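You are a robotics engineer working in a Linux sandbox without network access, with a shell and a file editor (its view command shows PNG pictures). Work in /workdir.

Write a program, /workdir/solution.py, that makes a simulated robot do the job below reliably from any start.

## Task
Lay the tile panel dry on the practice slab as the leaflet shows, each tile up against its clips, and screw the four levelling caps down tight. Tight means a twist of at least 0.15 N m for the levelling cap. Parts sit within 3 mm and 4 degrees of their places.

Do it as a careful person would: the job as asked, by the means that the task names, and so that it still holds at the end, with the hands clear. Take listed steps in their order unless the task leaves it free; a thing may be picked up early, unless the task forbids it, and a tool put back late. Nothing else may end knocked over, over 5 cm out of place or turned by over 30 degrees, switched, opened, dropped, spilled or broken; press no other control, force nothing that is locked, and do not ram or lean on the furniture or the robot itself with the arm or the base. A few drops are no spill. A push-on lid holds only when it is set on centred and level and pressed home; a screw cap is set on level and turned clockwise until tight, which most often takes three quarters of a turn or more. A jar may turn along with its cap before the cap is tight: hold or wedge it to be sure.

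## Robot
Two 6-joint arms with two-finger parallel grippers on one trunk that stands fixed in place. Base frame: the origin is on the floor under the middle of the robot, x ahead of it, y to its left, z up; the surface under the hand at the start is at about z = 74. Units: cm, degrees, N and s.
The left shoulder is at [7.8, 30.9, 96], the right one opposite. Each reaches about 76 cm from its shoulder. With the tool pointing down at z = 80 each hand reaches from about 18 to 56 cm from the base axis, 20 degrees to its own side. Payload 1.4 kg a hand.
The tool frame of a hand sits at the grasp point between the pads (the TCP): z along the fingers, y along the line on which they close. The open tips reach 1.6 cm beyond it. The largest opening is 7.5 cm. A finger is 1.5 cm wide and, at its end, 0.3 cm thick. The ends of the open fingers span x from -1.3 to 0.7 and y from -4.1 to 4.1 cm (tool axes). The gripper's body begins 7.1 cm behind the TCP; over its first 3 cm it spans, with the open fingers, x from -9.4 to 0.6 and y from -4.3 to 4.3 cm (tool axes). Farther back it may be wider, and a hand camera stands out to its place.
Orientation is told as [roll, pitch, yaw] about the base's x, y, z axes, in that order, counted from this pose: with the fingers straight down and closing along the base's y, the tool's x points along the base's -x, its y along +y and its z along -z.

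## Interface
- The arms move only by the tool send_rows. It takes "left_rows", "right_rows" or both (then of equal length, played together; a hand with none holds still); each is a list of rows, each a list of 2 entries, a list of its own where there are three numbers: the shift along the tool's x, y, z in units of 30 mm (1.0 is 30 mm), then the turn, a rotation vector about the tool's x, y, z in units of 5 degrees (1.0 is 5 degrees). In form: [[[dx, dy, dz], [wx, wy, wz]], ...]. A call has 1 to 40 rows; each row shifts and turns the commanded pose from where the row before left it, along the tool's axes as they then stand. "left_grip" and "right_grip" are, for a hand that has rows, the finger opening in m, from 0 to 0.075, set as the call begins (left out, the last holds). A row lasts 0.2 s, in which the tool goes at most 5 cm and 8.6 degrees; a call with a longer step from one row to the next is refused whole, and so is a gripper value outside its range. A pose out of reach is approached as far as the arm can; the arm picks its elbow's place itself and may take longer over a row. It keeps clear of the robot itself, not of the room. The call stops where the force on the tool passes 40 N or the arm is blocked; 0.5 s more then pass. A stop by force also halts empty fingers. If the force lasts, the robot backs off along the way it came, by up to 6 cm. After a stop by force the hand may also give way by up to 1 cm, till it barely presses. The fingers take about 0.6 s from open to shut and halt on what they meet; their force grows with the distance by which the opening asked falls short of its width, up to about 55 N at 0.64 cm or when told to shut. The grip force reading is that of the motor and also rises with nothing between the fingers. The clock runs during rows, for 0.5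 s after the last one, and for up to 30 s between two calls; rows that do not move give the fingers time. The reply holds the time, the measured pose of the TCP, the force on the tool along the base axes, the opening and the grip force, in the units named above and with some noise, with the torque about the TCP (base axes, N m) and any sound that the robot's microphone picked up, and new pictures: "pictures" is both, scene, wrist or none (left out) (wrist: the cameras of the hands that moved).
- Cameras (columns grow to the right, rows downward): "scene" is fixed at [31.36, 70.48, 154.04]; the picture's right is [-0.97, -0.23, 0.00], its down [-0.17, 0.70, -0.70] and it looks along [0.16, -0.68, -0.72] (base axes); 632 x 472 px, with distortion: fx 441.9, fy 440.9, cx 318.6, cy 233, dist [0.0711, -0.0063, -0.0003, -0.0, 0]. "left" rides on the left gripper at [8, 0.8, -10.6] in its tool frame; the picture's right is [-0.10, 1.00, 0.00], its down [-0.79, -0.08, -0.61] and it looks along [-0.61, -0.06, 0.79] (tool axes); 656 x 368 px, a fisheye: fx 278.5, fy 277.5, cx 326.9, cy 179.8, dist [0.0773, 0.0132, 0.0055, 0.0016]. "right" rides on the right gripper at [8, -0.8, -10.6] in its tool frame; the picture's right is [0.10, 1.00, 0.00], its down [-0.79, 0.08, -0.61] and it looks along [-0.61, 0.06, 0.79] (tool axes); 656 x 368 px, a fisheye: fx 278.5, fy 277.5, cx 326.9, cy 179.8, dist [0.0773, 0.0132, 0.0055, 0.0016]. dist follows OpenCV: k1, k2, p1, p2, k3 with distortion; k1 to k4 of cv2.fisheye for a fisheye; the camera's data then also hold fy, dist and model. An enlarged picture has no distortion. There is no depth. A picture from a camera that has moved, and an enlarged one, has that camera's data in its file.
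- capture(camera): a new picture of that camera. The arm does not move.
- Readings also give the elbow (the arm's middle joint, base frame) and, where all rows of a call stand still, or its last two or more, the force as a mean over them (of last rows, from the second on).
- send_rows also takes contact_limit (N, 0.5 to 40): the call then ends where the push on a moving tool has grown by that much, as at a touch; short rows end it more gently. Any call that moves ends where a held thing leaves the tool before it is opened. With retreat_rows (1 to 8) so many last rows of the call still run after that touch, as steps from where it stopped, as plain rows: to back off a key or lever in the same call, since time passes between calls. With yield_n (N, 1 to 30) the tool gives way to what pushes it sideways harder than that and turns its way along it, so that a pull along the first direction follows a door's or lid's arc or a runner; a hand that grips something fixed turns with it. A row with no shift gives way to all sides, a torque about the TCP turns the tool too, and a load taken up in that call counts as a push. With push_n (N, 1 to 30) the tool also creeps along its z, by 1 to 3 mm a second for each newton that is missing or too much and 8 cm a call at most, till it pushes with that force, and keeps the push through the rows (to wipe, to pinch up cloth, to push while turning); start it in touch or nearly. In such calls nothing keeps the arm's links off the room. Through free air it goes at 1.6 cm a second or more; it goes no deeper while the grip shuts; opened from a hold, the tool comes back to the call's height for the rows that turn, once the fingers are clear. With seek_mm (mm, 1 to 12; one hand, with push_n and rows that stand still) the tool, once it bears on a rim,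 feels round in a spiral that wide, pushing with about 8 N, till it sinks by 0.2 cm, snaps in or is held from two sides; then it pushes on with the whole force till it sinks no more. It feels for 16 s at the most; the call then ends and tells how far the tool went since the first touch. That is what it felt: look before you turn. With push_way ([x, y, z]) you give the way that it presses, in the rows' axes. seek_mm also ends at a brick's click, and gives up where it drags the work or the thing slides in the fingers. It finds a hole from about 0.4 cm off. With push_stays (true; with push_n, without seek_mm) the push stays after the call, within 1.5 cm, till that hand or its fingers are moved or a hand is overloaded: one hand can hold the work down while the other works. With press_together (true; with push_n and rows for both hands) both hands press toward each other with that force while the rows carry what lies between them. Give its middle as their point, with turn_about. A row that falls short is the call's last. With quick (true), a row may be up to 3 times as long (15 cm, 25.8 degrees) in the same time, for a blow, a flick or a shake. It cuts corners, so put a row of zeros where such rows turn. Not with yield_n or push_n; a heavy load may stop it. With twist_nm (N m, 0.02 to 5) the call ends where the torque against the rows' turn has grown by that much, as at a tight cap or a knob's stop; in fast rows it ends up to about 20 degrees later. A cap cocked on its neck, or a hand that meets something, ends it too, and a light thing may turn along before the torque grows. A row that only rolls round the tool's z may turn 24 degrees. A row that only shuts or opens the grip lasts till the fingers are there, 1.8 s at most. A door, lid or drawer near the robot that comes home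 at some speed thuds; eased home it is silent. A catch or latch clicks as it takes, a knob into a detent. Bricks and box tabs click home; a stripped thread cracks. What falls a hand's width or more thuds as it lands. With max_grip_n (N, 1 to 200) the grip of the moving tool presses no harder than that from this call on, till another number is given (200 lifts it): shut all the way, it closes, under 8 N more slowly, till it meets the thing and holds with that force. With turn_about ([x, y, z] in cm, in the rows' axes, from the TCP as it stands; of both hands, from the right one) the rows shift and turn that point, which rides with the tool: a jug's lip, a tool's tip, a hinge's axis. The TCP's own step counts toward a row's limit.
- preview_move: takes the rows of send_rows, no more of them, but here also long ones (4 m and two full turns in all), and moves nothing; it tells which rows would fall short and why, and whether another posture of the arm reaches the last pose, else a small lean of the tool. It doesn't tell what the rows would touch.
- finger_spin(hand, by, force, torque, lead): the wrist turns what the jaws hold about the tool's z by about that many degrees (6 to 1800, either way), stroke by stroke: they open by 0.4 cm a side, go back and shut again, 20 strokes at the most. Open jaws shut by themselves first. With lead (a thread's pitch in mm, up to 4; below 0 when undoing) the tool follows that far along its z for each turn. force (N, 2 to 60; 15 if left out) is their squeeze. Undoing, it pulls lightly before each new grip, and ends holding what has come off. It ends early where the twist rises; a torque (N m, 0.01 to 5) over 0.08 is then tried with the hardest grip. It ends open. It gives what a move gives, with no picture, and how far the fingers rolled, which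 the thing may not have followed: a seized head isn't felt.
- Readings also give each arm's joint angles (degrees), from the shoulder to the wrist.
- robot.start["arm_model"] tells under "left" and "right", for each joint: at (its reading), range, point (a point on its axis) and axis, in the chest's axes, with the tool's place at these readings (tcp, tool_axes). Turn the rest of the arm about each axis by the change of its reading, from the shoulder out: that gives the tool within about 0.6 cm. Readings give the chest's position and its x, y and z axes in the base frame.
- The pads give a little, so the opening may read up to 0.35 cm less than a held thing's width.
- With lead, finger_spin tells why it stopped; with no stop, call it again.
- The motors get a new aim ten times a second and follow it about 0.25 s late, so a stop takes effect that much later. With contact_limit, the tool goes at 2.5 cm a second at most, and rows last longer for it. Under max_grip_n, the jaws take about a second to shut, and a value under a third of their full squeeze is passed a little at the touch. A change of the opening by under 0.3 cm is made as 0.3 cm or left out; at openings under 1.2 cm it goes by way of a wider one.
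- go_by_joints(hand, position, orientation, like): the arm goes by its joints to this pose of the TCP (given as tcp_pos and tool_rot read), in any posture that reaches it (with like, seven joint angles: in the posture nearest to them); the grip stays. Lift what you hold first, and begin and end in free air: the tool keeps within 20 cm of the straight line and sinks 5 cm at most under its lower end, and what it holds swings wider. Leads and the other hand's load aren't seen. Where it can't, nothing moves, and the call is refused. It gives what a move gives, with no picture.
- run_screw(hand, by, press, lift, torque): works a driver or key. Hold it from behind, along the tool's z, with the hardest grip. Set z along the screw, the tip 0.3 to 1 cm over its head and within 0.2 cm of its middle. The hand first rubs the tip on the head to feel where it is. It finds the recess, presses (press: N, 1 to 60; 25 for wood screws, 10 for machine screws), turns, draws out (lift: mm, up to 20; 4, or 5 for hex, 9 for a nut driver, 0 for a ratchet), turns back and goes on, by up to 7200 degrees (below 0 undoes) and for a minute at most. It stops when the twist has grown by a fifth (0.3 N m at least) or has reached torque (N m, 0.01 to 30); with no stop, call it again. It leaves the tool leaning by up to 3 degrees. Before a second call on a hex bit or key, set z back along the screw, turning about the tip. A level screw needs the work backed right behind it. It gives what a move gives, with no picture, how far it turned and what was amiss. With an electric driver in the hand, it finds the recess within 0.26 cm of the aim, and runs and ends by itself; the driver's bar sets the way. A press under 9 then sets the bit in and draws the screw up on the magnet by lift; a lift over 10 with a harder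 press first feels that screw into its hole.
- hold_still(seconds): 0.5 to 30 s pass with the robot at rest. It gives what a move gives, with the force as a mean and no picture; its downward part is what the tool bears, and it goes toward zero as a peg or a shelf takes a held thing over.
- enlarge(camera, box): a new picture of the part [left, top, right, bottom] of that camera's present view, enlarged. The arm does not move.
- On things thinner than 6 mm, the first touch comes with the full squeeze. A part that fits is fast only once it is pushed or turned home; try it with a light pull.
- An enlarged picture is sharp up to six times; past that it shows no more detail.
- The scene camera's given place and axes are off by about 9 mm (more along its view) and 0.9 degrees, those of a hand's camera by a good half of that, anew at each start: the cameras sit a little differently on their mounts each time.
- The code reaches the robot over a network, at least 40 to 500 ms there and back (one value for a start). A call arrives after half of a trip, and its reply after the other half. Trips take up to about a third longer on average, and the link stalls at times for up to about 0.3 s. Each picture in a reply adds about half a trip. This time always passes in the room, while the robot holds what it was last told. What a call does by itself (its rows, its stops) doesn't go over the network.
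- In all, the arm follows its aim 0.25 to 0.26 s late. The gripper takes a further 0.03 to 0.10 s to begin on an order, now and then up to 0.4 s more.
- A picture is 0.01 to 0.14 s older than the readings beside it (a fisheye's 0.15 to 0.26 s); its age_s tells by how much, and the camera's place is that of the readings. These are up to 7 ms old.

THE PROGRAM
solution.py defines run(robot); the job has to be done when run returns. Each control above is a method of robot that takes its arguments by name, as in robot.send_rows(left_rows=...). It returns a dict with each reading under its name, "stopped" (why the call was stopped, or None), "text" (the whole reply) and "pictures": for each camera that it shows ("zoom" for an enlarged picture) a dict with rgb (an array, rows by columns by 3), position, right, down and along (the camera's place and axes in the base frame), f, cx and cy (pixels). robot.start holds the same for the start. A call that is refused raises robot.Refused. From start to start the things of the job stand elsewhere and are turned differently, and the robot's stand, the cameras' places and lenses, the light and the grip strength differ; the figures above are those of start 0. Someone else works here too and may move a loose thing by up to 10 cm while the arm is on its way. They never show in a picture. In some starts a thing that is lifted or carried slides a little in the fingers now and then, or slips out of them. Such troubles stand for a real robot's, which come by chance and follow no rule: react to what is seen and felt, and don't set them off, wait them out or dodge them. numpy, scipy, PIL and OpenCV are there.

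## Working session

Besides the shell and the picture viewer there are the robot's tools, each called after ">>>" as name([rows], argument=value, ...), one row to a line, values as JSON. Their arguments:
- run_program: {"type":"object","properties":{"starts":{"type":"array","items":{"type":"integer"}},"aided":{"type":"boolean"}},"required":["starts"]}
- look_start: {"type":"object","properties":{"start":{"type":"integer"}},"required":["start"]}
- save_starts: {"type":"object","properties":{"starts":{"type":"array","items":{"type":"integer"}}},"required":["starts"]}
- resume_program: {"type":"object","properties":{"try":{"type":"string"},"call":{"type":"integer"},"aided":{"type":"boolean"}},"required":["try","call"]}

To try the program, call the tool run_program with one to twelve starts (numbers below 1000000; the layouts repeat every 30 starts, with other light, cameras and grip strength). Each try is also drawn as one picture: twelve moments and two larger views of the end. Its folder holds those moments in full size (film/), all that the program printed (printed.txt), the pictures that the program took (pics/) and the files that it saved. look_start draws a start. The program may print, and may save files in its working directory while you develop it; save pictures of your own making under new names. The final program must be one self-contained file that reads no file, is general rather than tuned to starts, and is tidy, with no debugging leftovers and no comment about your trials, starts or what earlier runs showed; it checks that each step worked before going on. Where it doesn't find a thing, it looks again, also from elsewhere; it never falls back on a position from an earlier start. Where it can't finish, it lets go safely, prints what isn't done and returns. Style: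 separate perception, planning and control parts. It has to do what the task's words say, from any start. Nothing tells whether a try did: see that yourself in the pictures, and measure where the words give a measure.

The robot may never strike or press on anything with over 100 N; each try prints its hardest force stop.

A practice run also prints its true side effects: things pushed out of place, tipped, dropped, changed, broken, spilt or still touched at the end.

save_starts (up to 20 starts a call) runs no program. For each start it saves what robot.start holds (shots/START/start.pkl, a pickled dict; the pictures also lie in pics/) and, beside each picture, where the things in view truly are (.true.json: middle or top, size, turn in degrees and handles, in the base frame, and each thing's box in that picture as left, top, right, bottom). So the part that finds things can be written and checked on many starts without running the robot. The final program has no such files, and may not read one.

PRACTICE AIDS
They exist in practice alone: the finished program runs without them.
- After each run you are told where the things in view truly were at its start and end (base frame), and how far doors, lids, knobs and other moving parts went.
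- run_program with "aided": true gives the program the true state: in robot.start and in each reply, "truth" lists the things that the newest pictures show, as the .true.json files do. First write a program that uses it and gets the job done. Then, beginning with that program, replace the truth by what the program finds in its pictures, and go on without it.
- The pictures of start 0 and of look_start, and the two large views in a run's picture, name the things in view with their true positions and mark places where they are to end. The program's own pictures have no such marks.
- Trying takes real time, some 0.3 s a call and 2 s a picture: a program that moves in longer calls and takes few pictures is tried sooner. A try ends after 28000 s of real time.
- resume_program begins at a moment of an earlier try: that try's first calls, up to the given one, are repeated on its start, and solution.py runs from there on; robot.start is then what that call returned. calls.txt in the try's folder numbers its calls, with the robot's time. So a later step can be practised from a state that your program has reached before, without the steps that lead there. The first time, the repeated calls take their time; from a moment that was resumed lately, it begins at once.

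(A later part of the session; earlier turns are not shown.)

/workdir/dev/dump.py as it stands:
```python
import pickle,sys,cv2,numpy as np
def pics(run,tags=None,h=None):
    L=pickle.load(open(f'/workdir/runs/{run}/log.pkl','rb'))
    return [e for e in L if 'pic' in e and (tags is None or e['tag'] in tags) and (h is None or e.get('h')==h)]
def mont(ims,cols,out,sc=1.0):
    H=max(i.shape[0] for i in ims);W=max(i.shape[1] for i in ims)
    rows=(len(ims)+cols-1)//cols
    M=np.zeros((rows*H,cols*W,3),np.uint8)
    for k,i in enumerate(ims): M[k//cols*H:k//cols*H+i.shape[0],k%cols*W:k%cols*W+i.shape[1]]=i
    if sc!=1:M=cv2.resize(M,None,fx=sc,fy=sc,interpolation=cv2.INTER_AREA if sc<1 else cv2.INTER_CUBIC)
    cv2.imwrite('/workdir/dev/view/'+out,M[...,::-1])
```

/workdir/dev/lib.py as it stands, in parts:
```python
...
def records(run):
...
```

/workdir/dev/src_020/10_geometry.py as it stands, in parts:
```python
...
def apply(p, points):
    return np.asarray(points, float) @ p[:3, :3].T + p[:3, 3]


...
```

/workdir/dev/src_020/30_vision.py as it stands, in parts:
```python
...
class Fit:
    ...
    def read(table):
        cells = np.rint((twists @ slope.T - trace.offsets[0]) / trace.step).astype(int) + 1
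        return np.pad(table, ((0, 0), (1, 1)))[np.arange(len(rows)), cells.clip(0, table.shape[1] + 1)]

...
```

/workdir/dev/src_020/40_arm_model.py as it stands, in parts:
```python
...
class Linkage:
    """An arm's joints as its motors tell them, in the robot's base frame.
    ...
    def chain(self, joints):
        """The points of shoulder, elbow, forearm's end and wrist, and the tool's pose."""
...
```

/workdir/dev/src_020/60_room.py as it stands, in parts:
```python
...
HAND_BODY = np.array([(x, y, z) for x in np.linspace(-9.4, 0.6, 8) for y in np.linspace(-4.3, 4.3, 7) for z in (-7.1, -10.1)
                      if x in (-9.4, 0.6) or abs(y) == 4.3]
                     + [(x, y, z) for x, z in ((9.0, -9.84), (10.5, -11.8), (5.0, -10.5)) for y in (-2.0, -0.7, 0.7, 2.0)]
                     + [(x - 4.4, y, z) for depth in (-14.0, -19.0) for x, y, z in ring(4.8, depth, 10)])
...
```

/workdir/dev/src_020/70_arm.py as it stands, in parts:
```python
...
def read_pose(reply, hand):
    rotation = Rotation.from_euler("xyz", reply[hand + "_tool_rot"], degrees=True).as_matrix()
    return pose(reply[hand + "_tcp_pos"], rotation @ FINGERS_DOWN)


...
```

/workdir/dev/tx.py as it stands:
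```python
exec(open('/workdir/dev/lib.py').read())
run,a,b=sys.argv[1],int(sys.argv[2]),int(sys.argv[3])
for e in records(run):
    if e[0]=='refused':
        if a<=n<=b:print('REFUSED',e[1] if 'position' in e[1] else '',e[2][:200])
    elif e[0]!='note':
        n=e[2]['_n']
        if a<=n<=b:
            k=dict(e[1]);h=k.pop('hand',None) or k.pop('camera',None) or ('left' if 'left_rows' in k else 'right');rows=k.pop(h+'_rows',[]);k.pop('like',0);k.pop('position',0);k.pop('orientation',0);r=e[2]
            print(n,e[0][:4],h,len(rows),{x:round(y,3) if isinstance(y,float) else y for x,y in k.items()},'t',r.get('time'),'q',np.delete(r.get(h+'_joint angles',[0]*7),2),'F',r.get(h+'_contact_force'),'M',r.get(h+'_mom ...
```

```bash
cd /workdir/dev; cat src/40_arm_model.py src/60_room.py
```

```text
# =============================================================================
# Perception: where an arm really is, learnt from its pictures of the slab and of its own fingers
# =============================================================================

UPPER_ARM, FOREARM, ELBOW_BEND = 26.4, math.hypot(6.0, 24.5), math.degrees(math.atan2(6.0, 24.5))
SHOULDER_OFFSET, WRIST_LINK, TOOL_OFFSET = 2.0, 7.4, np.array([4.4, 0.0, 16.63])
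LOWEST_JOINTS = np.array([-148.0, -88.0, 31.0, -88.0, 2.0, -118.0])
HIGHEST_JOINTS = np.array([72.0, 118.0, 175.0, 88.0, 178.0, 118.0])


class Linkage:
    """An arm's joints as its motors tell them, in the robot's base frame.
    barred lists the postures that the robot has not let it take."""

    def __init__(self, side, chest):
        self.side, self.barred = side, []
        self.shoulder = np.asarray(chest) + (6.0, 30.0 * side, 0.0)
        self.flange = np.array([[1, 0, 0], [0, 0, -side], [0, side, 0]], float)

    def chain(self, joints):
        """The points of shoulder, elbow, forearm's end and wrist, and the tool's pose."""
        swing = turn(UP * -self.side * joints[0])
        pitches = np.radians(np.cumsum(joints[1:4]) - (0, ELBOW_BEND, 0))
        links = np.stack([np.sin(pitches), np.zeros(3), np.cos(pitches)], 1) * [[UPPER_ARM], [FOREARM], [WRIST_LINK]]
        points = self.shoulder + np.cumsum(np.vstack([X_AXIS * SHOULDER_OFFSET, links]), axis=0) @ swing.T
        rotation = (swing @ turn(Y_AXIS * sum(joints[1:4])) @ turn(X_AXIS * -self.side * joints[4])
                    @ turn(Y_AXIS * joints[5]) @ self.flange)
        return points, pose(points[3] + rotation @ TOOL_OFFSET, rotation)

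    def tool(self, joints):
        return self.chain(joints)[1]

    def joints(self, tools):
        """The joint angles for poses of the tool. Beyond reach the elbow's angle runs out of range."""
        x, y, z = np.moveaxis(tools[..., :3, 3] - tools[..., :3, :3] @ TOOL_OFFSET - self.shoulder, -1, 0)
        swing = np.arctan2(y, x)
        east, north, up = np.moveaxis(tools[..., :3, :3], (-2, -1), (0, 1))
        outward, sideways = east * np.cos(swing) + north * np.sin(swing), north * np.cos(swing) - east * np.sin(swing)
        roll = np.arccos(np.clip(-self.side * sideways[2], -1, 1))
        pitch = np.arctan2(outward[2], up[2]) % (2 * np.pi)
        across = outward * np.cos(pitch) - up * np.sin(pitch)
        out = np.hypot(x, y) - SHOULDER_OFFSET - WRIST_LINK * np.sin(pitch)
        rise = z - WRIST_LINK * np.cos(pitch)
        cosine = (out * out + rise * rise - UPPER_ARM ** 2 - FOREARM ** 2) / (2 * UPPER_ARM * FOREARM)
        bend = np.arccos(np.clip(cosine, -1, 1))
        lift = np.arctan2(out, rise) - np.arctan2(FOREARM * np.sin(bend), UPPER_ARM + FOREARM * np.cos(bend))
        elbow = bend + math.radians(ELBOW_BEND)
        return np.degrees(np.stack([-self.side * swing, lift, elbow - 2 * np.maximum(0, cosine - 1), pitch - lift - elbow,
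                                    roll, self.side * np.arctan2(across[1], across[0])], -1))

    def levers(self, joints):
        """The lever with which the hand's weight turns each joint."""
        points, tool = self.chain(joints)
        weight = points[3] + 7.0 * tool[:3, 2]
        swing = turn(UP * -self.side * joints[0])
        out = (weight - points[:3]) @ swing[:, 0]
        aside = self.side * (weight - points[3]) @ swing[:, 1]
        return np.array([0.0, out[0] - 40.0, out[1] - 25.0, out[2], aside, 0.0])


class Calibration:
    """A Kalman filter over the errors of one arm: where its readings put the tool in the work frame.

    The state holds the joints' offsets, their play, their sag under the hand's weight, the shift
    and lean of the whole arm, the camera's seat on the hand, and a passing rest in the joints and
    in the tool's position that fades as the arm moves on.
    """

    OFFSET, PLAY, SAG, MOUNT, SEAT = (slice(i, i + 6) for i in range(0, 30, 6))
    REST, JOINT_REST, TOOL_REST = slice(30, 39), slice(30, 36), slice(36, 39)
    REST_SIGMAS = np.array([0.09, 0.02, 0.02, 0.08, 0.04, 0.05, 0.025, 0.025, 0.025])

    def __init__(self, linkage, camera_in_tool):
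        self.linkage, self.camera_in_tool = linkage, camera_in_tool
        self.base = pose((0, 0, -SLAB_Z_IN_BASE))
        self.state = np.zeros(39)
        self.state[self.OFFSET] = (0, 0.8, -0.3, 0, 0, 0)
        self.state[self.PLAY] = (0.22, 0.06, 0.02, 0.05, 0.15, 0.13)
        self.state[self.SAG] = (0, 0.004, 0, 0.045, 0.02, 0)
        self.state[self.MOUNT] = (0, 0, -0.4, 0, -0.9, 0)
        self.spread = np.diag(np.concatenate([
            (2.6, 1.0, 1.0, 2.2, 2.0, 2.5), [0.04] * 6, (1e-4, 0.008, 0.008, 0.02, 0.03, 1e-4),
            (2.5, 2.5, 0.5, 0.3, 0.5, 1e-4), [0.6] * 3, [0.45] * 3, self.REST_SIGMAS]) ** 2)

    def _true_joints(self, joints, slack, state):
        return (joints + state[self.OFFSET] + state[self.JOINT_REST] - state[self.PLAY] * slack
                + state[self.SAG] * self.linkage.levers(joints))

    def _mount(self, state):
        shoulder = pose(self.linkage.shoulder)
        return shifted(self.base @ moved(shoulder, state[self.MOUNT]) @ inverse(shoulder), state[self.TOOL_REST])

    def tool(self, joints, slack, state=None):
        """The tool's pose for these readings; slack tells, from -1 to 1, which way each joint trails."""
        state = self.state if state is None else state
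        return self._mount(state) @ self.linkage.tool(self._true_joints(joints, slack, state))

    def camera(self, state=None):
        """The camera's pose in the tool frame."""
        return moved(self.camera_in_tool, (self.state if state is None else state)[self.SEAT])

    def rough_joints(self, tools):
        return self.linkage.joints(inverse(self._mount(self.state)) @ tools) - self.state[self.OFFSET]

    def joints(self, tool):
        """The readings at which the tool stands at this pose, with each joint amid its play."""
        rough = self.rough_joints(tool)
        return 2 * rough + self.state[self.OFFSET] - self._true_joints(rough, 0.0, self.state)

    @property
    def play(self):
        return np.maximum(self.state[self.PLAY], 0.01)

    def travel(self, change):
        """Lets the passing rest fade after the joints have turned by that much."""
        fade = np.ones(39)
        fade[self.JOINT_REST] = np.exp(-0.05 - np.abs(change) / 1.5)
        fade[self.TOOL_REST] = math.exp(-0.02 - np.abs(change).max() / 20)
        self.state *= fade
        self.spread *= np.outer(fade, fade)
        self.spread[self.REST, self.REST] += np.diag((1 - fade[self.REST] ** 2) * self.REST_SIGMAS ** 2)

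    def unsettle(self, factor):
        self.spread[self.REST, self.REST] += np.diag(self.REST_SIGMAS ** 2) * factor

    def learn(self, shows, measure, doubt):
        """Learns from a fit. shows(state) is the pose at which a thing should be seen;
        measure(pose, spread) fits it, or gives None; doubt is the spread of one picture alone."""
        slope, expected = derivative(shows, self.state), shows(self.state)
        spread = slope @ self.spread @ slope.T + doubt
        fit = measure(expected, spread)
        if fit is None:
            return None
        misfit = twist_between(expected, fit.pose)
        surprise = misfit @ np.linalg.solve(spread, misfit) / 20
        if surprise > 1:
            self.unsettle(surprise)
            spread = slope @ self.spread @ slope.T + doubt * surprise
        gain = self.spread @ slope.T @ np.linalg.inv(spread)
        self.state = self.state + gain @ misfit
        self.state += gain @ (slope @ gain @ misfit - twist_between(expected, shows(self.state)))
        self.spread = self.spread - gain @ (spread - fit.spread) @ gain.T
        return fit


# =============================================================================
# Planning: where the hand has room, and what the arms reach
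# =============================================================================

HOPELESS = 30.0
HAND_BODY = np.array([(x, y, z) for x in np.linspace(-9.4, 0.6, 8) for y in np.linspace(-4.3, 4.3, 7) for z in (-7.1, -10.1)
                      if x in (-9.4, 0.6) or abs(y) == 4.3]
                     + [(x, y, z) for x, z in ((9.0, -9.84), (10.5, -11.8), (5.0, -10.5)) for y in (-2.0, -0.7, 0.7, 2.0)]
                     + [(x - 4.4, y, z) for depth in (-14.0, -19.0) for x, y, z in ring(4.8, depth, 10)])


@functools.lru_cache(maxsize=64)
def finger_points(closed, opened):
    """Points along the edges of the fingers, over all the way between two openings."""
    sections = np.array(FINGER_SECTIONS[::-1]).T
    points = []
    for z in np.r_[np.linspace(FINGER_TIP, -1.4, 8), np.linspace(-2.0, -5.0, 5)]:
        least, greatest, thickness = (np.interp(z, sections[0], column) for column in sections[1:])
        ys = np.linspace(closed / 2 + 0.1, opened / 2 + thickness, 3 if z > -1 else 2)
        points += [(x, side * y, z) for x in np.linspace(least, greatest, 3 if z > 1 else 2) for y in ys for side in (1, -1)]
    return np.array(points)


class Terrain:
    """The height of whatever lies about, as maps that are grown sideways by several margins.

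    The boards are not looked for: their level counts everywhere, except round a part to be taken
    that is seen to lie lower."""

    CELL, LOW, HIGH = 0.15, np.array([-36.0, -68.0]), np.array([30.0, 66.0])
    MARGINS = (0.0, 0.1, 0.35, 0.7, 1.6)

    def __init__(self, parts, taken=None):
        heights = np.full(np.ceil((self.HIGH - self.LOW) / self.CELL).astype(int), BOARD_Z, np.float32)
        self._raise(heights, Part(SLAB, np.eye(4)))
        for centres, half, depth in (POCKETS, POCKET_HALF, POCKET_DEPTH), (GROOVES, GROOVE_HALF, GROOVE_DEPTH):
            for centre in centres:
                heights[self._patch(np.array(oblong(*half, 0.0, centre)))[0]] = -depth
        for part in parts:
            self._raise(heights, part)
        if taken is not None:
            self._sink(heights, taken)
        self.maps = np.stack([cv2.dilate(heights, cv2.getStructuringElement(cv2.MORPH_ELLIPSE, (size, size)))
                              for size in (2 * round(margin / self.CELL) + 1 for margin in self.MARGINS)])

    def _cells(self, points):
        return ((np.clip(points[..., :2], self.LOW, self.HIGH - self.CELL) - self.LOW) / self.CELL).astype(int)

    def _patch(self, corners, border=0.0):
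        """The cells round some points, and where they lie."""
        low, high = self._cells(corners.min(axis=0) - border), self._cells(corners.max(axis=0) + border) + 1
        cells = np.s_[low[0]:high[0], low[1]:high[1]]
        return cells, (np.stack(np.mgrid[cells], -1) + 0.5) * self.CELL + self.LOW

    def _raise(self, heights, part):
        for solid in part.kind.shape.solids:
            cells, places = self._patch(apply(part.pose, solid.corners))
            planes = solid.planes @ inverse(part.pose)
            slope = np.where(np.abs(planes[:, 2]) < 1e-4, 1e-4, planes[:, 2])
            levels = -(places @ planes[:, :2].T + planes[:, 3]) / slope
            top, bottom = levels[..., slope > 0].min(axis=-1), levels[..., slope < 0].max(axis=-1)
            heights[cells] = np.where(top > bottom, np.maximum(heights[cells], top), heights[cells])

    def _sink(self, heights, part):
        corners = apply(part.pose, part.kind.shape.corners)
        patch, lowest = heights[self._patch(corners, 3.0)[0]], corners[:, 2].min()
        ground = (patch == BOARD_Z) | (patch < lowest + 0.15)
        patch[ground] = np.minimum(patch[ground], lowest)

    def heights(self, points, margin=0.0):
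        cells = self._cells(points)
        return self.maps[self.MARGINS.index(margin)][cells[..., 0], cells[..., 1]]

    def gaps(self, poses, points, margins):
        """For each margin and each pose, the least height over the terrain of points that ride with it."""
        poses = np.float32(poses)
        placed = np.float32(points) @ poses[:, :3, :3].transpose(0, 2, 1) + poses[:, None, :3, 3]
        cells = self._cells(placed)
        index = cells[..., 0] * self.maps.shape[2] + cells[..., 1]
        return [(placed[..., 2] - self.maps[self.MARGINS.index(margin)].take(index)).min(axis=1) for margin in margins]

    def crowding(self, tools, closed, opened):
        """A cost for how near the hand comes to things, at each of some poses."""
        touch, close, near = (np.clip(-gap, 0, 1) for gap in self.gaps(tools, finger_points(closed, opened), (0.1, 0.35, 0.7)))
        body, round_body = self.gaps(tools, HAND_BODY, (0.7, 1.6))
        front = (tools[:, 0, :3] @ HAND_BODY[::5].T).max(axis=1) + tools[:, 0, 3]
        return (45 * touch + 2.0 * np.minimum(4 * close, 1) + 0.5 * np.minimum(4 * near, 1) + 40 * np.clip(0.6 - body, 0, 1)
                + np.clip(1 - round_body / 2.2, 0, 1) ** 2 + (np.maximum(front - BACK_OF_BENCH, 0) / 4) ** 2)


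def strain(calibration, tools):
    """A cost for how near poses of the tool bring an arm to the ends of its joints, or to a barred posture."""
    joints = calibration.rough_joints(tools)
    spare = np.minimum(joints - LOWEST_JOINTS, HIGHEST_JOINTS - joints)
    cost = (np.maximum(1 - spare / (12, 12, 18, 10, 25, 12), 0) ** 2).sum(axis=-1) * 1.5
    for posture in calibration.linkage.barred:
        cost += 5 * np.exp(-(((joints - posture) / (10, 10, 14, 20, 25, 50)) ** 2).sum(axis=-1))
    return np.where(spare.min(axis=-1) > 4.0, cost, np.inf)


def viewpoint(calibration, point, distance, yaw, tilt, roll=0.0):
    """A pose from which the hand's camera sees a point, turned as nearly as asked as the arm allows."""
    options = list(itertools.product((0, -20, 20, -40, 40), (0, -10, 10, 20, 30), (0, 3, 6, 10, 15, 20)))
    inward = unit((calibration.base[:3, :3] @ calibration.linkage.shoulder + calibration.base[:3, 3] - point) * (1, 1, 0))
    tools = []
    for more_yaw, more_tilt, back in options:
        rotation = tool_rotation(yaw + more_yaw, tilt + more_tilt, roll)
        position = point + inward * back - rotation @ (calibration.camera()[:3, 3] + distance * unit((-0.37, 0, 0.93)))
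        tools.append(pose(np.maximum(position, (-np.inf, -np.inf, 6.5)), rotation))
    costs = strain(calibration, np.array(tools)) + ((np.array(options) / (30, 18, 6)) ** 2).sum(axis=1)
    return tools[np.argmin(costs)] if np.isfinite(costs.min()) else None


def passage(calibration, terrain, start, goal, points, headroom=1.3):
    """Postures from one to another, raised so that points that ride with the tool clear the terrain."""
    count = 3 + int(np.abs(goal - start).max() / 4)
    postures = np.linspace(start, goal, count)
    for _ in range(2):
        tools = np.array([calibration.tool(posture, 0.0) for posture in postures])
        lifts = ndimage.maximum_filter1d(np.maximum(headroom - terrain.gaps(tools, points, (1.6,))[0], 0), 3)
        for posture, lift in zip(postures, lifts):
            posture += np.degrees(lift / (calibration.linkage.levers(posture)[1] + 40)) * np.array([0, -1, 0, 1, 0, 0])
    return [*np.minimum(postures, HIGHEST_JOINTS - 2), goal]
```

```bash
cd /workdir/dev; python3 tx.py 020_start131 469 498 | cut -c1-420; echo; python3 tx.py 020_start134 555 557 | cut -c1-420;  python3 tx.py 020_start141 338 340 | cut -c1-420; python3 tx.py 020_start126 1069 1073 | cut -c1-460
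```

```text
469 enla left 0 {'box': [258, 2, 431, 175]} t None q [0 0 0 0 0 0] F None M None w None 
470 send left 9 {'left_grip': 0.055} t 784.6 q [ 33.8 -14.6 160.3  18.3  98.3 -60.3] F [3.5, -0.3, 0.4] M [-0.09, 0.1, 0.05] w 5.48 time: 784.6
471 go_b left 0 {} t 785.4 q [ 33.6 -14.7 160.3  17.8  98.3 -60.5] F [2.2, -1.6, -0.4] M [-0.06, -0.03, -0.03] w 5.48 
472 send left 1 {} t 786.1 q [ 33.7 -14.6 160.3  17.8  98.3 -60.5] F [-1.1, 0.7, -0.6] M [0.02, -0.03, 0.03] w 5.48 
473 send left 1 {'left_grip': 0.061} t 787.1 q [ 33.6 -14.6 160.3  17.8  98.3 -60.5] F [-0.1, 0.3, -0.7] M [-0.02, 0.01, 0.02] w 6.11 
474 send left 7 {} t 789.1 q [ 35.3 -23.7 157.5  29.9  98.5 -58.7] F [2.0, 1.4, -3.0] M [-0.08, 0.01, -0.11] w 6.11 
475 send left 28 {'left_grip': 0.055} t 791.4 q [ 31.8 -24.1 158.8  28.7  99.  -32.7] F [2.3, -3.3, 0.4] M [-0.01, 0.1, -0.12] w 5.48 time: 791.4
476 go_b left 0 {} t 792.2 q [ 31.8 -24.1 158.8  28.6  98.9 -32.4] F [-0.6, -1.5, -0.4] M [-0.03, -0.02, 0.0] w 5.48 
477 send left 1 {} t 793.0 q [ 31.8 -24.1 158.8  28.6  98.9 -32.4] F [-1.2, 0.1, -0.6] M [0.03, -0.05, 0.05] w 5.48 
478 send left 1 {'left_grip': 0.061} t 793.8 q [ 31.8 -24.1 158.8  28.6  98.9 -32.4] F [-0.2, 0.5, -1.4] M [-0.03, -0.03, -0.03] w 6.11 
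479 send left 7 {} t 795.8 q [ 35.1 -30.  154.4  39.4  99.6 -29.5] F [1.2, 2.2, -4.2] M [-0.07, -0.04, -0.08] w 6.11 
480 send left 10 {'left_grip': 0.055} t 797.6 q [ 23.1 -28.1 158.2  34.   86.8 -49.9] F [-1.3, -2.9, 2.9] M [0.09, 0.05, 0.08] w 5.48 time: 797.6
481 go_b left 0 {} t 798.4 q [ 23.  -28.1 158.2  33.9  86.6 -50.4] F [1.3, 0.2, -1.1] M [0.04, -0.06, -0.05] w 5.48 
482 send left 1 {} t 799.2 q [ 23.  -28.1 158.2  33.9  86.6 -50.4] F [-1.1, 0.8, -0.6] M [0.0, -0.05, 0.03] w 5.48 
483 send left 1 {'left_grip': 0.061} t 800.2 q [ 23.2 -28.1 158.2  33.9  86.7 -50.4] F [-1.1, 1.8, -0.3] M [-0.01, -0.03, -0.02] w 6.11 
484 send left 7 {} t 802.2 q [ 24.8 -33.7 153.5  43.8  87.2 -49. ] F [1.3, 2.2, -3.7] M [-0.07, -0.01, -0.08] w 6.11 
485 send left 7 {'left_grip': 0.055} t 804.2 q [ 21.8 -27.2 165.9  18.2  77.9 -68.6] F [-0.7, -2.5, 2.5] M [0.06, 0.08, 0.09] w 5.48 time: 804.2
486 go_b left 0 {} t 805.0 q [ 21.9 -27.2 165.9  17.6  77.7 -69. ] F [0.5, -1.4, -1.5] M [0.0, -0.08, -0.02] w 5.48 
487 send left 1 {} t 805.8 q [ 21.9 -27.2 165.9  17.6  77.7 -69. ] F [-1.4, -0.4, -0.4] M [0.01, -0.06, -0.02] w 5.48 
488 send left 1 {'left_grip': 0.061} t 806.6 q [ 21.9 -27.2 165.9  17.6  77.7 -69. ] F [-1.2, 0.4, -0.5] M [-0.01, -0.04, -0.01] w 6.11 
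489 send left 7 {} t 808.6 q [ 23.8 -36.3 161.9  30.3  78.7 -67.4] F [0.9, 2.6, -4.0] M [-0.05, -0.05, -0.1] w 6.11 
490 send left 28 {'left_grip': 0.055} t 810.4 q [ 21.6 -34.9 162.5  29.2  80.4 -54.5] F [-0.8, -2.3, 2.2] M [-0.02, 0.04, -0.07] w 5.48 time: 810.4
491 go_b left 0 {} t 811.2 q [ 21.6 -34.9 162.4  29.2  80.3 -54.2] F [1.0, -1.8, -0.5] M [0.0, 0.08, 0.05] w 5.48 
492 send left 1 {} t 812.0 q [ 21.6 -34.8 162.4  29.1  80.3 -54.1] F [-2.0, -0.4, -1.2] M [-0.01, 0.01, 0.01] w 5.48 
493 send left 1 {'left_grip': 0.061} t 812.8 q [ 21.7 -34.8 162.4  29.1  80.3 -54.1] F [-2.1, 0.2, -0.8] M [0.0, -0.01, -0.01] w 6.11 
494 send left 7 {} t 814.8 q [ 24.1 -41.  157.8  39.3  81.5 -52. ] F [1.3, 2.6, -4.0] M [-0.07, -0.06, -0.08] w 6.11 
495 send left 9 {'left_grip': 0.055} t 817.5 q [ 44.6  -1.  156.   20.7 112.3 -46.8] F [-0.7, 3.9, 1.4] M [0.01, 0.16, -0.07] w 5.48 
496 send left 1 {'pictures': 'wrist'} t 818.3 q [ 44.6  -1.  156.   20.5 112.6 -46.8] F [-0.3, 4.3, 2.0] M [0.03, 0.14, -0.09] w 5.48 
497 enla left 0 {'box': [254, 73, 411, 231]} t None q [0 0 0 0 0 0] F None M None w None 
498 send left 10 {'left_grip': 0.063} t 821.4 q [ 37.7  14.3 157.8   1.4 112.7 -53.7] F [-3.3, 0.6, 2.3] M [0.07, -0.06, 0.08] w 6.3 

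555 send left 1 {'left_grip': 0.075} t 1096.1 q [ 45.4  69.6  31.1  49.2  70.4 -29.2] F [2.2, -1.5, 1.3] M [0.0, -0.02, 0.02] w 7.47 time: 1096.1
556 go_b left 0 {} t 1097.2 q [ 45.5  69.9  33.7  49.3  70.3 -29.1] F [1.3, -2.1, -0.7] M [-0.02, -0.02, 0.03] w 7.47 
557 send left 1 {} t 1098.4 q [ 45.4  70.1  33.2  49.5  70.3 -29.1] F [6.1, -6.7, 0.4] M [0.07, 0.01, 0.0] w 7.47 
338 send right 13 {'right_grip': 0.063} t 670.1 q [ 39.5  -0.2 153.3 -11.1 115.4  29.4] F [4.2, 1.7, -1.5] M [-0.05, 0.11, 0.11] w 6.3 time: 670.1
339 go_b right 0 {} t 671.1 q [ 39.5  -0.1 153.4 -12.  115.7  29.6] F [-0.5, -0.2, -2.0] M [0.07, -0.04, -0.03] w 6.3 
340 send right 1 {} t 672.1 q [ 39.5  -0.1 153.3 -12.  115.7  29.6] F [0.4, -1.6, 0.3] M [0.0, 0.04, 0.0] w 6.3 
1069 send right 9 {'max_grip_n': 55, 'right_grip': 0.037} t 2242.8 q [ 27.5  48.8  84.7  -1.8  79.  -11.3] F [9.1, 3.7, -3.1] M [-0.06, 0.08, 0.09] w 3.67 
1070 send right 36 {'max_grip_n': 55, 'twist_nm': 0.21, 'right_grip': 0.0} t 2253.3 q [32.1 49.1 84.2 -1.2 99.3  8.6] F [-4.2, -4.0, 2.4] M [0.04, -0.02, 0.34] w 2.53 
1071 send right 8 {'max_grip_n': 55, 'right_grip': 0.037} t 2255.2 q [32.  49.  84.2 -1.3 99.3  8.5] F [0.3, -0.7, -0.5] M [0.02, -0.01, -0.02] w 3.74 time: 2255.2
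1072 go_b right 0 {} t 2256.0 q [31.9 49.  84.2 -1.3 99.3  8.5] F [1.9, 0.8, -0.4] M [-0.04, 0.07, 0.02] w 3.74 
1073 send right 1 {} t 2256.9 q [31.9 49.  84.2 -1.3 99.3  8.5] F [1.8, 1.7, -0.2] M [-0.04, 0.06, 0.01] w 3.74 
```

```bash
cd /workdir/dev; cat > /tmp/tt.py <<'EOF'
exec(open('/workdir/dev/lib.py').read())
run=sys.argv[1];ns=list(map(int,sys.argv[2:]))
for e in records(run):
    if e[0] not in('note','refused') and e[2]['_n'] in ns:
        t=e[2]['text'];print(e[2]['_n'],[l for l in t.split('\n') if 'reach' in l])
        k=e[1];h='left' if 'left_rows' in k else 'right';print(np.round(np.array(k[h+'_rows']).reshape(-1,6)[:4],2))
EOF
python3 /tmp/tt.py 020_start131 470 475 480 485 490; python3 /tmp/tt.py 020_start126 1071; python3 /tmp/tt.py 020_start134 555;  python3 /tmp/tt.py 020_start141 338; grep -B8 -A8 "#556 STOP" ../runs/020_start134/log.txt | cut -c1-200
```

```text
470 ["left hand out of reach, approached as far as the arm can: row 8 (row 8: the arm would meet the robot's body; short by 0.8 cm and 1.0 degrees)"]
[[-0.08 -0.06 -0.25 -0.52  0.07  0.26]
 [ 0.33 -0.26 -0.16 -0.31 -0.04  0.22]
 [ 0.66 -0.55 -0.24 -0.58 -0.07  0.4 ]
 [ 0.98 -0.89 -0.2  -0.81 -0.07  0.53]]
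475 ["left hand out of reach, approached as far as the arm can: row 7 (row 7: the arm would meet the robot's body; short by 0.5 cm and 7.0 degrees)"]
[[ 0.23 -0.17  0.19  0.03  0.05 -0.26]
 [ 0.04 -0.06  0.01 -0.01  0.03 -0.48]
 [ 0.07 -0.11  0.02 -0.02  0.05 -0.97]
 [ 0.1  -0.16  0.03 -0.04  0.08 -1.45]]
480 ["left hand out of reach, approached as far as the arm can: row 5 (row 5: the arm would meet the robot's body; short by 1.1 cm and 7.0 degrees)"]
[[ 0.22 -0.24  0.32  0.47  0.1   0.13]
 [ 0.06  0.    0.14  0.31 -0.13  0.32]
 [ 0.1   0.02  0.27  0.56 -0.35  0.65]
 [ 0.12  0.05  0.37  0.67 -0.74  0.97]]
485 ["left hand out of reach, approached as far as the arm can: row 6 (row 6: the arm would meet the robot's body; short by 0.4 cm and 2.0 degrees)"]
[[ 0.16 -0.2   0.35  0.4  -0.06  0.09]
 [-0.07  0.05  0.24 -0.02 -0.25  0.39]
 [-0.12  0.09  0.45 -0.07 -0.49  0.78]
 [-0.14  0.11  0.6  -0.17 -0.72  1.17]]
490 ["left hand out of reach, approached as far as the arm can: row 5 (row 5: the arm would meet the robot's body; short by 0.5 cm and 6.0 degrees)"]
[[ 0.3  -0.21  0.23  0.18  0.22 -0.28]
 [ 0.06 -0.04  0.   -0.03  0.07 -0.48]
 [ 0.11 -0.08  0.01 -0.07  0.14 -0.95]
 [ 0.16 -0.12  0.01 -0.12  0.2  -1.43]]
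1071 ["right hand out of reach, approached as far as the arm can: row 1 (row 1: the arm can't take that pose from this posture; short by 0.0 cm and 3.0 degrees)"]
[[ 0.    0.    0.   -0.    0.    0.  ]
 [-0.92 -0.06 -0.57 -0.57 -0.62 -0.23]
 [-0.04 -0.01 -0.   -0.28 -0.06 -0.26]
 [-0.08 -0.03 -0.01 -0.55 -0.13 -0.52]]
555 ["left hand out of reach, approached as far as the arm can: row 1 (row 1: the arm can't take that pose from this posture; short by 0.0 cm and 4.0 degrees)"]
[[ 0. -0. -0.  0.  0. -0.]]
338 ["right hand out of reach, approached as far as the arm can: row 12 (row 12: the arm would meet the robot's body; short by 0.5 cm and 1.0 degrees)"]
[[ 0.12  0.08 -0.01  0.22 -0.05  0.08]
 [-0.26  0.21  0.25  0.27 -0.2  -0.07]
 [-0.48  0.48  0.48  0.5  -0.46 -0.12]
 [-0.62  0.86  0.66  0.62 -0.83 -0.13]]
   level 0.7 rise 0.43 [ 0.04 -0.23  0.41 -0.52 -0.24 -0.07]
   level -0.2 rise 0.49 [ 0.06 -0.14  0.47 -0.28 -0.31  0.06]
   #548 grip True  [-0.   -0.01  0.01  0.09  0.   -0.07] True
  #548 put True [ 2.6 -4.9  5.4] yaw-80 t39 r0 0.3 [0. 0. 0.]
   hover [ 0.34 -0.5   0.66 -1.11 -0.74 -0.22]
   level 0.7 rise 0.18 [ 0.08 -0.05  0.17 -0.2  -0.08  0.09]
   level -0.2 rise 0.36 [ 0.18 -0.01  0.35 -0.16 -0.23  0.25]
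   slide [ 0.   0.  -1.2] miss [ 0.    0.15 -0.1 ] [0.53 0.3  0.8 ]
#556 STOPPED in serve: out of reach
-- #559 t 1102 real 1207 cpu 88
   #564 inspect -80 [0.94] [-0.05 -0.09  1.45  0.36 -0.12 -5.14] sd [0.01 0.03 0.09 0.58 0.31 2.4 ] True True
#564 review the green tile in the far row at y = -10
   #567 inspect -80 [0.94] [ 0.03  0.01  0.09 -0.03 -0.02 -0.49] sd [0.01 0.03 0.05 0.26 0.28 0.13] True True
#567 review the white tile in the far row at y = 0
   #570 inspect -80 [0.98] [0.05 0.02 0.05 0.09 0.03 0.45] sd [0.01 0.02 0.04 0.24 0.26 0.23] True True
-- #570 t 1123 real 1228 cpu 91
   #575 hover credit 0.91 [13.8  40.5   0.76] True
```

```bash
cd /workdir/dev; cat lib.py | head -30; cat > /tmp/tb.py <<'EOF'
exec(open('/workdir/dev/lib.py').read())
import glob
np.set_printoptions(precision=1,suppress=True,linewidth=200)
out=[];ok=[]
for d in sorted(glob.glob('/workdir/runs/01[6-9]_*')+glob.glob('/workdir/runs/020_*')):
    run=d.split('/')[-1]
    try:R=records(run)
    except Exception as ex:continue
    for e in R:
        if e[0]!='send_rows':continue
        k=e[1];h='left' if 'left_rows' in k else 'right';r=e[2]
        q=np.delete(r[h+'_joint angles'],2);T=read_pose(r,h)
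        if T[0,3]>36:continue
        (out if "robot's body" in r['text'] else ok).append((run,r['_n'],h,q,T))
pickle.dump((out,ok),open('/tmp/body.pkl','wb'))
print(len(out),len(ok))
EOF
timeout 550 python3 /tmp/tb.py
```

```text
import sys;sys.path.insert(0,"/workdir/dev")
import glob,pickle,time,sys,os
for f in sorted(glob.glob('/workdir/dev/src/*.py')): exec(compile(open(f).read(),f,'exec'))
np.set_printoptions(precision=2,suppress=True,linewidth=170)
from dump import mont
def draw(im,kind,placed,look,view,others=(),col=(0,255,255),sc=1):
    vis=visible_edges(kind.shape,placed,look,others);t=Trace(kind,placed,look,view,vis,2)
    if t.count:
        for p,o in zip(t.pixels,t.outline):cv2.circle(im,tuple(int(round(((x+.5)*sc-.5)*8)) for x in p),8,col if o else (255,0,255),-1,cv2.LINE_AA,3)
def img(view,sc=1):
    im=np.clip(view.image*175,0,255).astype(np.uint8)
    return cv2.resize(im,None,fx=sc,fy=sc,interpolation=cv2.INTER_CUBIC) if sc!=1 else im.copy()
def drawres(im,kind,placed,look,view,others=(),sc=1):
    vis=visible_edges(kind.shape,placed,look,others);t=Trace(kind,placed,look,view,vis,3)
    if not t.count:return
    o,st=t.matches(np.zeros(t.count),2.2);noise=np.hypot(0.35,0.015*np.linalg.norm(t.gain,axis=1))
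    for p,oo,s,n,ol in zip(t.pixels,o,st,noise,t.outline):
        col=((0,255,0) if ol else (0,200,255)) if abs(oo)<2.2*n and s>0.12 else (255,0,0) if s>0.12 else (255,0,255)
        cv2.circle(im,tuple(int(round(((x+.5)*sc-.5)*8)) for x in p),9,col,-1,cv2.LINE_AA,3)
def records(run):
    d=run if run.startswith('/') else '/workdir/runs/'+run;out=[];n=0
    with open(d+'/rec.pkl','rb') as f:
        while True:
            try:e=pickle.load(f)
            except EOFError:break
            if e[0] not in('note','refused'):
                if e[0]!='start':n+=1
                e[2]['_n']=n;e[2]['_d']=d
            out.append(e)
    files={k:iter(sorted(glob.glob(f'{d}/pics/*_{k}.png'),key=lambda f:int(os.path.basename(f).split('_')[0]))) for k in('left','right','scene','zoom')}
18 2408
```

```bash
cd /workdir/dev; cat > /tmp/tb2.py <<'EOF'
exec(open('/workdir/dev/lib.py').read())
np.set_printoptions(precision=1,suppress=True,linewidth=200)
out,ok=pickle.load(open('/tmp/body.pkl','rb'))
def feats(h,q,T):
    s=1 if h=='left' else -1
    L=Linkage(s,(0,0,96));pts,tool=L.chain(q)
    B=apply(T,HAND_BODY);i=B[:,0].argmin()
    m=np.array([1,s,1])
    return B[i]*m,pts[2]*m,pts[3]*m,T[:3,3]*m
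for run,n,h,q,T in out:print(run[:3],run[9:],n,h[0],q,*feats(h,q,T))
F=[(feats(h,q,T),run,n,q) for run,n,h,q,T in ok]
print('ok, least hand x')
for f,run,n,q in sorted(F,key=lambda f:f[0][0][0])[:45:3]:print(run[:3],run[9:],n,q,*f)
EOF
python3 /tmp/tb2.py
```

```text
016 11 494 r [ 75.2  57.7  58.9  35.1 100.9 -15.5] [ 14.2 -21.5  99.3] [ 18.5 -17.3 104.5] [ 19.4 -20.7  98. ] [ 24.5 -23.4  81.8]
016 11 499 r [ 76.   55.9  57.7  38.8 101.4 -14.8] [ 13.5 -21.4 101.3] [ 17.8 -17.3 106.5] [ 18.6 -20.6  99.9] [ 23.8 -23.1  83.8]
016 11 504 r [ 77.1  55.1  55.7  41.9 102.  -14.2] [ 12.5 -21.6 102.8] [ 16.9 -17.5 108. ] [ 17.6 -20.8 101.4] [ 22.8 -23.3  85.3]
016 11 509 r [ 77.7  54.9  54.2  44.2 102.1 -13.9] [ 12.  -21.7 103.5] [ 16.4 -17.6 108.8] [ 17.1 -20.8 102.2] [ 22.3 -23.2  86. ]
016 11 523 r [ 74.7  58.1  59.6  35.9 100.3 -16.9] [ 14.7 -21.1  98.6] [ 18.9 -17.2 103.9] [ 19.8 -20.3  97.2] [ 24.8 -22.5  80.9]
016 11 528 r [ 75.7  56.   57.3  40.7 100.9 -15.7] [ 13.7 -21.2 101.3] [ 18.  -17.3 106.6] [ 18.8 -20.4  99.9] [ 23.8 -22.5  83.6]
016 11 533 r [ 76.3  56.4  54.   44.  101.  -15. ] [ 13.3 -21.6 102.4] [ 17.6 -17.6 107.7] [ 18.4 -20.8 101. ] [ 23.3 -22.8  84.7]
016 11 538 r [ 76.9  56.6  52.8  45.  101.4 -14.5] [ 12.7 -21.8 102.8] [ 17.1 -17.9 108.1] [ 17.9 -21.  101.4] [ 22.8 -23.   85.1]
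016 11 552 r [ 74.9  58.4  58.5  36.7 100.5 -16.3] [ 14.6 -21.3  98.8] [ 18.8 -17.4 104.1] [ 19.6 -20.5  97.5] [ 24.6 -22.6  81.1]
016 11 557 r [ 75.9  56.4  56.1  41.5 101.1 -15.4] [ 13.6 -21.4 101.5] [ 17.9 -17.4 106.8] [ 18.7 -20.6 100.1] [ 23.7 -22.6  83.8]
016 11 562 r [ 76.6  55.8  54.7  43.6 101.5 -14.6] [ 13.  -21.6 102.6] [ 17.3 -17.6 107.9] [ 18.1 -20.7 101.2] [ 23.1 -22.8  84.9]
016 11 567 r [ 77.   55.7  54.   44.6 101.7 -14.1] [ 12.6 -21.7 102.9] [ 17.  -17.6 108.3] [ 17.7 -20.8 101.6] [ 22.7 -22.8  85.2]
020 131 470 l [ 33.8 -14.6 160.3  18.3  98.3 -60.3] [14.2 19.8 98.4] [ 17.7  22.2 104.7] [19.4 21.  97.6] [24.8 24.9 81.7]
020 131 475 l [ 31.8 -24.1 158.8  28.7  99.  -32.7] [12.3 34.4 92.5] [ 16.9  23.2 107.1] [ 18.7  22.1 100. ] [22.2 25.8 83.6]
020 131 480 l [ 23.1 -28.1 158.2  34.   86.8 -49.9] [ 13.9  24.9 102.1] [ 17.2  25.2 108.1] [ 19.1  24.4 101. ] [21.8 25.9 84. ]
020 131 485 l [ 21.8 -27.2 165.9  18.2  77.9 -68.6] [13.4 24.4 99.5] [ 15.9  26.1 105. ] [18.5 25.  98.2] [23.6 23.5 81.8]
020 131 490 l [ 21.6 -34.9 162.5  29.2  80.4 -54.5] [ 12.8  26.2 101.2] [ 15.3  26.3 107.5] [ 18.   25.3 100.7] [22.3 24.4 84.1]
020 141 338 r [ 39.5  -0.2 153.3 -11.1 115.4  29.4] [16.4 13.5 83.5] [ 20.2  18.3 103.3] [23.7 15.4 97.4] [32.2 15.1 82.5]
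ok, least hand x
016 11 513 [ 79.2  54.2  48.9  50.  102.9 -12.7] [ 10.6 -21.9 106.5] [ 15.1 -17.8 111.7] [ 15.7 -21.1 105.1] [ 21.  -23.6  89. ]
019 104 197 [-38.3  -5.1 128.5  49.1  83.  -37.6] [11.3 47.  99.1] [ 24.4  44.5 113.8] [ 25.1  45.1 106.5] [23.8 44.8 89.4]
016 11 542 [ 78.3  55.3  48.1  50.4 102.2 -13.5] [ 11.4 -21.9 105.9] [ 15.9 -17.9 111.2] [ 16.6 -21.1 104.5] [ 21.6 -23.4  88.3]
016 11 511 [ 77.8  54.8  54.2  43.9 102.1 -13.8] [ 11.9 -21.7 103.6] [ 16.3 -17.6 108.9] [ 17.  -20.9 102.3] [ 22.2 -23.4  86.1]
016 11 503 [ 77.4  54.1  54.4  43.9 102.2 -13.7] [ 12.2 -21.6 104.1] [ 16.6 -17.4 109.4] [ 17.3 -20.7 102.8] [ 22.5 -23.3  86.6]
016 11 506 [ 77.2  55.   55.6  41.9 101.8 -14.2] [ 12.4 -21.6 102.9] [ 16.8 -17.5 108.1] [ 17.5 -20.8 101.6] [ 22.7 -23.3  85.4]
016 11 570 [ 77.1  55.6  54.   44.2 101.8 -14.1] [ 12.5 -21.7 103. ] [ 16.9 -17.6 108.3] [ 17.6 -20.8 101.7] [ 22.6 -23.   85.4]
020 131 489 [ 23.8 -36.3 161.9  30.3  78.7 -67.4] [ 12.5  24.3 102.3] [ 15.   26.1 107.9] [ 17.7  24.8 101.1] [23.  23.3 84.8]
020 131 493 [ 21.7 -34.8 162.4  29.1  80.3 -54.1] [ 12.8  26.2 101.2] [ 15.3  26.3 107.5] [ 18.   25.2 100.7] [22.3 24.3 84. ]
016 11 564 [ 76.7  55.7  55.   43.2 101.6 -14.5] [ 12.9 -21.6 102.6] [ 17.2 -17.5 107.8] [ 18.  -20.7 101.2] [ 23.1 -22.9  84.9]
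016 11 536 [ 76.4  56.3  54.   43.7 101.1 -15. ] [ 13.1 -21.6 102.5] [ 17.5 -17.6 107.8] [ 18.3 -20.8 101.1] [ 23.2 -22.9  84.8]
016 11 498 [ 76.3  55.4  56.8  39.9 101.6 -14.6] [ 13.2 -21.5 102.1] [ 17.5 -17.3 107.3] [ 18.3 -20.7 100.7] [ 23.5 -23.3  84.6]
016 11 501 [ 76.1  55.8  57.7  38.6 101.5 -14.7] [ 13.4 -21.5 101.4] [ 17.7 -17.3 106.6] [ 18.5 -20.6 100. ] [ 23.7 -23.2  83.9]
020 131 496 [ 44.6  -1.  156.   20.5 112.6 -46.8] [13.6 18.5 96.4] [ 18.3  17.8 102.7] [18.8 17.4 95.3] [23.9 25.4 81. ]
019 117 317 [ 12.4 -14.7 137.2  41.5  91.4  15.3] [13.6 26.4 97.5] [ 24.7  25.9 113.4] [ 26.7  25.4 106.3] [27.1 24.6 89.2]
```

```bash
cd /workdir/runs; grep -B14 -A8 "loosen" 020_start128/log.txt | cut -c1-170; echo ----; grep -B16 -A6 "NOT SEATED" 020_start132/log.txt | cut -c1-170; echo ----; grep -B6 -A22 "#433 no pick" 020_start120/log.txt | cut -c1-170; cd ../dev; python3 t72.py tile 020 | cut -c1-190
```

```text
   #813 h 0.45 twist 0.08 Mz 0.05 w 2.52 [-0.07  0.01  0.34 -0.01  0.05  0.55]
   #817 h 0.30 twist 0.08 Mz 0.07 w 2.54 [ 0.06  0.01 -0.29 -0.04 -0.17  0.45]
   #820 h 0.15 twist 0.08 Mz 0.24 w 2.54 [ 0.01  0.08  0.01 -0.13  0.25  1.66]
   #824 h -0.00 twist 0.08 met after 3.3 stopped in row 5 (right hand): the torque grew by the amount
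   #827 h -0.01 twist 0.21 met after 4.6 stopped in row 13 (right hand): the torque grew by the amoun
   #833 inspect None [0.96] [-0.06 -0.06  0.18  0.04  0.01  0.07] sd [0.03 0.03 0.08 0.23 0.23 1.48] True True
-- #833 t 1971 real 2237 cpu 114
#833 review the edge trim at y = -16
   #836 inspect -80 [0.96] [ 0.03  0.02  0.06  0.02 -0.17  0.04] sd [0.02 0.01 0.04 0.28 0.23 0.1 ] True True
   #839 inspect 0 [0.96 0.86] [ 0.02  0.01  0.05  0.03 -0.14 -0.08] sd [0.03 0.01 0.04 0.34 0.28 0.09] True True
#839 review the green tile in the far row at y = -10
   #842 inspect -80 [0.98] [ 0.02  0.02 -0.01  0.01  0.01 -0.59] sd [0.01 0.04 0.05 0.27 0.28 0.16] True True
#842 review the green tile in the near row at y = -10
   #845 inspect -80 [0.99] [-0.21 -0.04  0.07 -0.08 -0.05  2.52] sd [0.01 0.02 0.05 0.25 0.27 0.12] True True
#845 loosen the cap at x = -3, y = -5
   #851 h 0.20 twist 0.84 Mz -0.08 w 2.57 [-0.06  0.07 -0.02  0.33  0.08 -0.98]
  #855 push 0.41 ('right', '[-9.4 -9.4  1.9] yaw-0 t27 r0', np.float64(0.7))
   at 0 [-0.08 -0.02  0.1  -0.17 -0.1   0.06]
   pushed 1.0 [-0.17 -0.   -0.14 -0.07  0.46  0.13]
   #865 inspect None [0.95] [-0.05 -0.05  0.05 -0.02 -0.14  0.24] sd [0.07 0.03 0.05 0.27 0.24 0.37] True True
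#865 review the white tile in the far row at y = 0
   #868 inspect -80 [0.92] [0.07 0.03 0.03 0.01 0.   0.1 ] sd [0.02 0.04 0.05 0.26 0.27 0.29] True True
#868 review the white tile in the near row at y = 0
----
   #209 hover credit 0.89 [ -1.65 -41.23   0.66] True
#209 the clip at x = -3, y = -5: right [ -1.9 -41.2   2. ] yaw-3 t20 r0 cost 0.2 lean 0
   at 0 [ 0.12 -0.06  0.08 -0.03 -0.19 -0.07]
   width 0.2 0.29
   #214 grip True  [ 0.02  0.   -0.01  0.28 -0.07 -0.01] True
   #217 grip True  [ 0.01  0.   -0.01 -0.12 -0.22 -0.03] True
  #217 put True [-3.  -5.6  3.1] yaw90 t26 r-6 0.0 [-1. -1.  0.]
   hover [ 0.12 -0.07  0.09  0.09 -0.05 -0.01]
   level 0.9 rise 0.13 [ 0.07  0.16  0.12  0.24  0.1  -0.01]
   level -0.2 rise 0.01 [0.13 0.21 0.   0.2  0.09 0.1 ]
   slide [-0.8 -0.8 -1.2] miss [-0.09 -0.05 -0.06] [-0.17 -0.03  0.  ]
   #222 grip True  [-0.02 -0.    0.02 -0.03  0.21 -0.05] True
   seen [-0.05  0.01 -0.02 -0.34 -0.14  0.09]
   #228 inspect None [0.95] [ 0.35  0.24  0.35  0.6  -0.03  0.02] sd [0.01 0.07 0.09 0.37 0.25 0.26] False True
   #232 inspect -80 [0.95 0.93] [ 0.38  0.2   0.34  0.68 -0.11  0.  ] sd [0.02 0.05 0.06 0.29 0.21 0.24] False True
   #235 inspect 0 [0.95 0.93 0.92] [ 0.39  0.22  0.33  0.4  -0.15  0.  ] sd [0.03 0.01 0.03 0.25 0.25 0.23] False True
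#235 NOT SEATED the clip at x = -3, y = -5 False
-- #235 t 399 real 508 cpu 57
   #240 hover credit 0.80 [-2.28 -4.93  1.71] True
#240 the clip at x = -3, y = -5: left [-2.3 -4.5  3. ] yaw-90 t30 r-0 cost 0.1 lean 0
   at 0 [ 0.03  0.17  0.11  0.21 -0.11 -0.21]
   width 0.2 0.29
   #245 grip True  [ 0.07  0.   -0.03 -0.02 -0.66 -0.24] True
----
   #422 inspect None [1.] [ 0.65  0.03  0.19 -0.08 -0.16 -0.39] sd [0.01 0.06 0.06 0.23 0.51 0.11] False True
  #422 push 0.68 ('right', '[ 8.5 -9.4  1.8] yaw-0 t40 r0', np.float64(2.2))
   at 1 [-0.09 -0.    0.01 -0.08  0.   -0.01]
   pushed 1.0 [-0.09  0.11  0.34  0.25 -0.26 -0.02]
   #433 inspect None [0.97] [-0.11  0.06  0.09 -0.12 -0.14 -0.3 ] sd [0.03 0.02 0.03 0.37 0.29 0.44] True True
-- #433 t 773 real 896 cpu 79
#433 no pick for the white tile in the near row at y = 0 [ 3.66 20.77 -1.5 ] 2.3061142651885005
   #438 hover credit 0.90 [11.83 22.25  0.8 ] True
#438 the cap at x = 3, y = 5: left [11.3 22.4  2.1] yaw-12 t38 r0 cost 0.6 lean 0
   at 1 [-0.08 -0.01 -0.06  0.08  0.07 -0.05]
   width 2.62 2.6
   #444 grip True  [-0.06  0.02  0.02 -0.12  0.59  0.12] True
   #447 grip True  [ 0.01 -0.   -0.03 -0.12  0.06  0.02] True
  #447 put False [ -8.9 -10.5   2.9] yaw-0 t39 r-0 2.1 [0. 0. 0.]
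   hover [-0.53  0.55 -0.76  1.24  1.08 -0.16]
   level 0.9 rise -0.69 [-0.62  0.66 -0.75  1.36  1.28 -0.01]
   level -0.2 rise 0.08 [-0.14  0.09  0.08  0.15  0.23  0.  ]
-- #453 t 811 real 938 cpu 82
#453 no pick for the white tile in the near row at y = 0 [ 3.66 20.77 -1.5 ] 2.3061142651885005
#453 looking for white tile [ 3.66 20.77 -1.5 ]
   #455 search [([1.9, 23.2, -0.5], np.float64(0.96))]
#455 review the edge trim at y = 16
   #458 inspect -80 [0.84] [ 0.08  0.04  0.03  0.03  0.01 -0.25] sd [0.01 0.01 0.04 0.28 0.21 0.11] True True
   #461 inspect 0 [0.97 0.75] [ 0.06 -0.02 -0.    1.36 -0.24 -0.06] sd [0.02 0.02 0.04 1.08 0.26 0.07] True True
#461 review the white tile in the middle row at y = 10
   #465 inspect -80 [1.] [-0.07 -0.06  0.01  0.1  -0.05  0.43] sd [0.01 0.03 0.04 0.18 0.25 0.19] True True
#465 review the green tile in the far row at y = 10
   #468 inspect -80 [0.63] [ 0.1  -0.11  0.06  0.15 -0.07 -0.2 ] sd [0.02 0.04 0.04 0.18 0.22 0.19] True True
   #471 inspect 0 [0.61 0.97] [ 0.09 -0.13  0.02  0.08 -0.39 -0.21] sd [0.03 0.02 0.03 0.2  0.22 0.21] True True
121 {'ok': 108, 'retry': 13, 'BAD': 0}
020 120 240 black middle y = 0 yaw90 t39 r-0 hz 0.27 z [0.2  0.16 0.14 0.23 0.33 0.28 0.31 0.35] y 0.07 T [0.13 0.26 0.49 1.35] retry
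020 122 235 black middle y = 0 yaw90 t39 r-0 hz -0.1 z [-0.03 -0.01  0.01  0.09  0.61  0.42] y -0.07 T [0.08 0.28 0.54 0.67] retry
020 126 234 black middle y = 0 yaw90 t30 r-6 hz 0.04 z [-0.05 -0.06 -0.07  0.29  0.36] y -0.02 T [0.22 0.22 0.49 1.09] retry
020 126 303 white middle y = -10 yaw90 t30 r-1 hz 0.26 z [0.1  0.08] y 0.31 T [ 0.05  0.42  0.12 -0.45] retry
020 126 315 white middle y = -10 yaw90 t30 r-1 hz 0.24 z [0.07 0.06] y 0.38 T [-0.02  0.45  0.07 -0.18] retry
020 126 327 white middle y = -10 yaw90 t30 r-1 hz 0.24 z [0.07 0.06] y 0.36 T [-0.11  0.46  0.07 -0.31] retry
020 126 357 white middle y = -10 yaw90 t30 r-0 hz 0.28 z [-0.09 -0.07] y 0.25 T [-0.05  0.43  0.04  0.59] retry
020 126 369 white middle y = -10 yaw90 t28 r-0 hz 0.23 z [0.09 0.09] y 0.37 T [ 0.01  0.43  0.09 -0.38] retry
020 126 409 white middle y = -10 yaw90 t30 r0 hz 0.2 z [-0.09  0.52] y 0.55 TS [-0.07  0.82  1.03 12.65] retry
020 132 287 black middle y = 0 yaw90 t38 r-6 hz -0.15 z [ 0.04  0.   -0.03  0.31  0.32  0.34] y 0.01 T [0.25 0.15 0.53 0.89] retry
020 132 333 black middle y = 0 yaw-90 t31 r0 hz 0.1 z [0.03 0.02] y 0.17 T [-0.06 -0.3   0.29  3.49] ok
020 134 301 white far y = 0 yaw89 t35 r-0 hz 0.18 z [0.34 0.28] y 0.29 T [0.16 0.27 0.56 4.94] retry
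020 135 297 white middle y = -10 yaw90 t37 r-0 hz 0.02 z [0.04 0.05] y 0.28 T [ 0.07  0.43  0.09 -0.36] retry
020 143 236 black middle y = 0 yaw90 t38 r-6 hz 0.19 z [0.2  0.14 0.14 0.36 0.37] y 0.03 T [0.27 0.23 0.5  1.25] retry
Counter({(2, 'ok'): 104, (2, 'retry'): 8, (6, 'retry'): 2, (4, 'ok'): 2, (5, 'retry'): 2, (3, 'ok'): 2, (8, 'retry'): 1})
```

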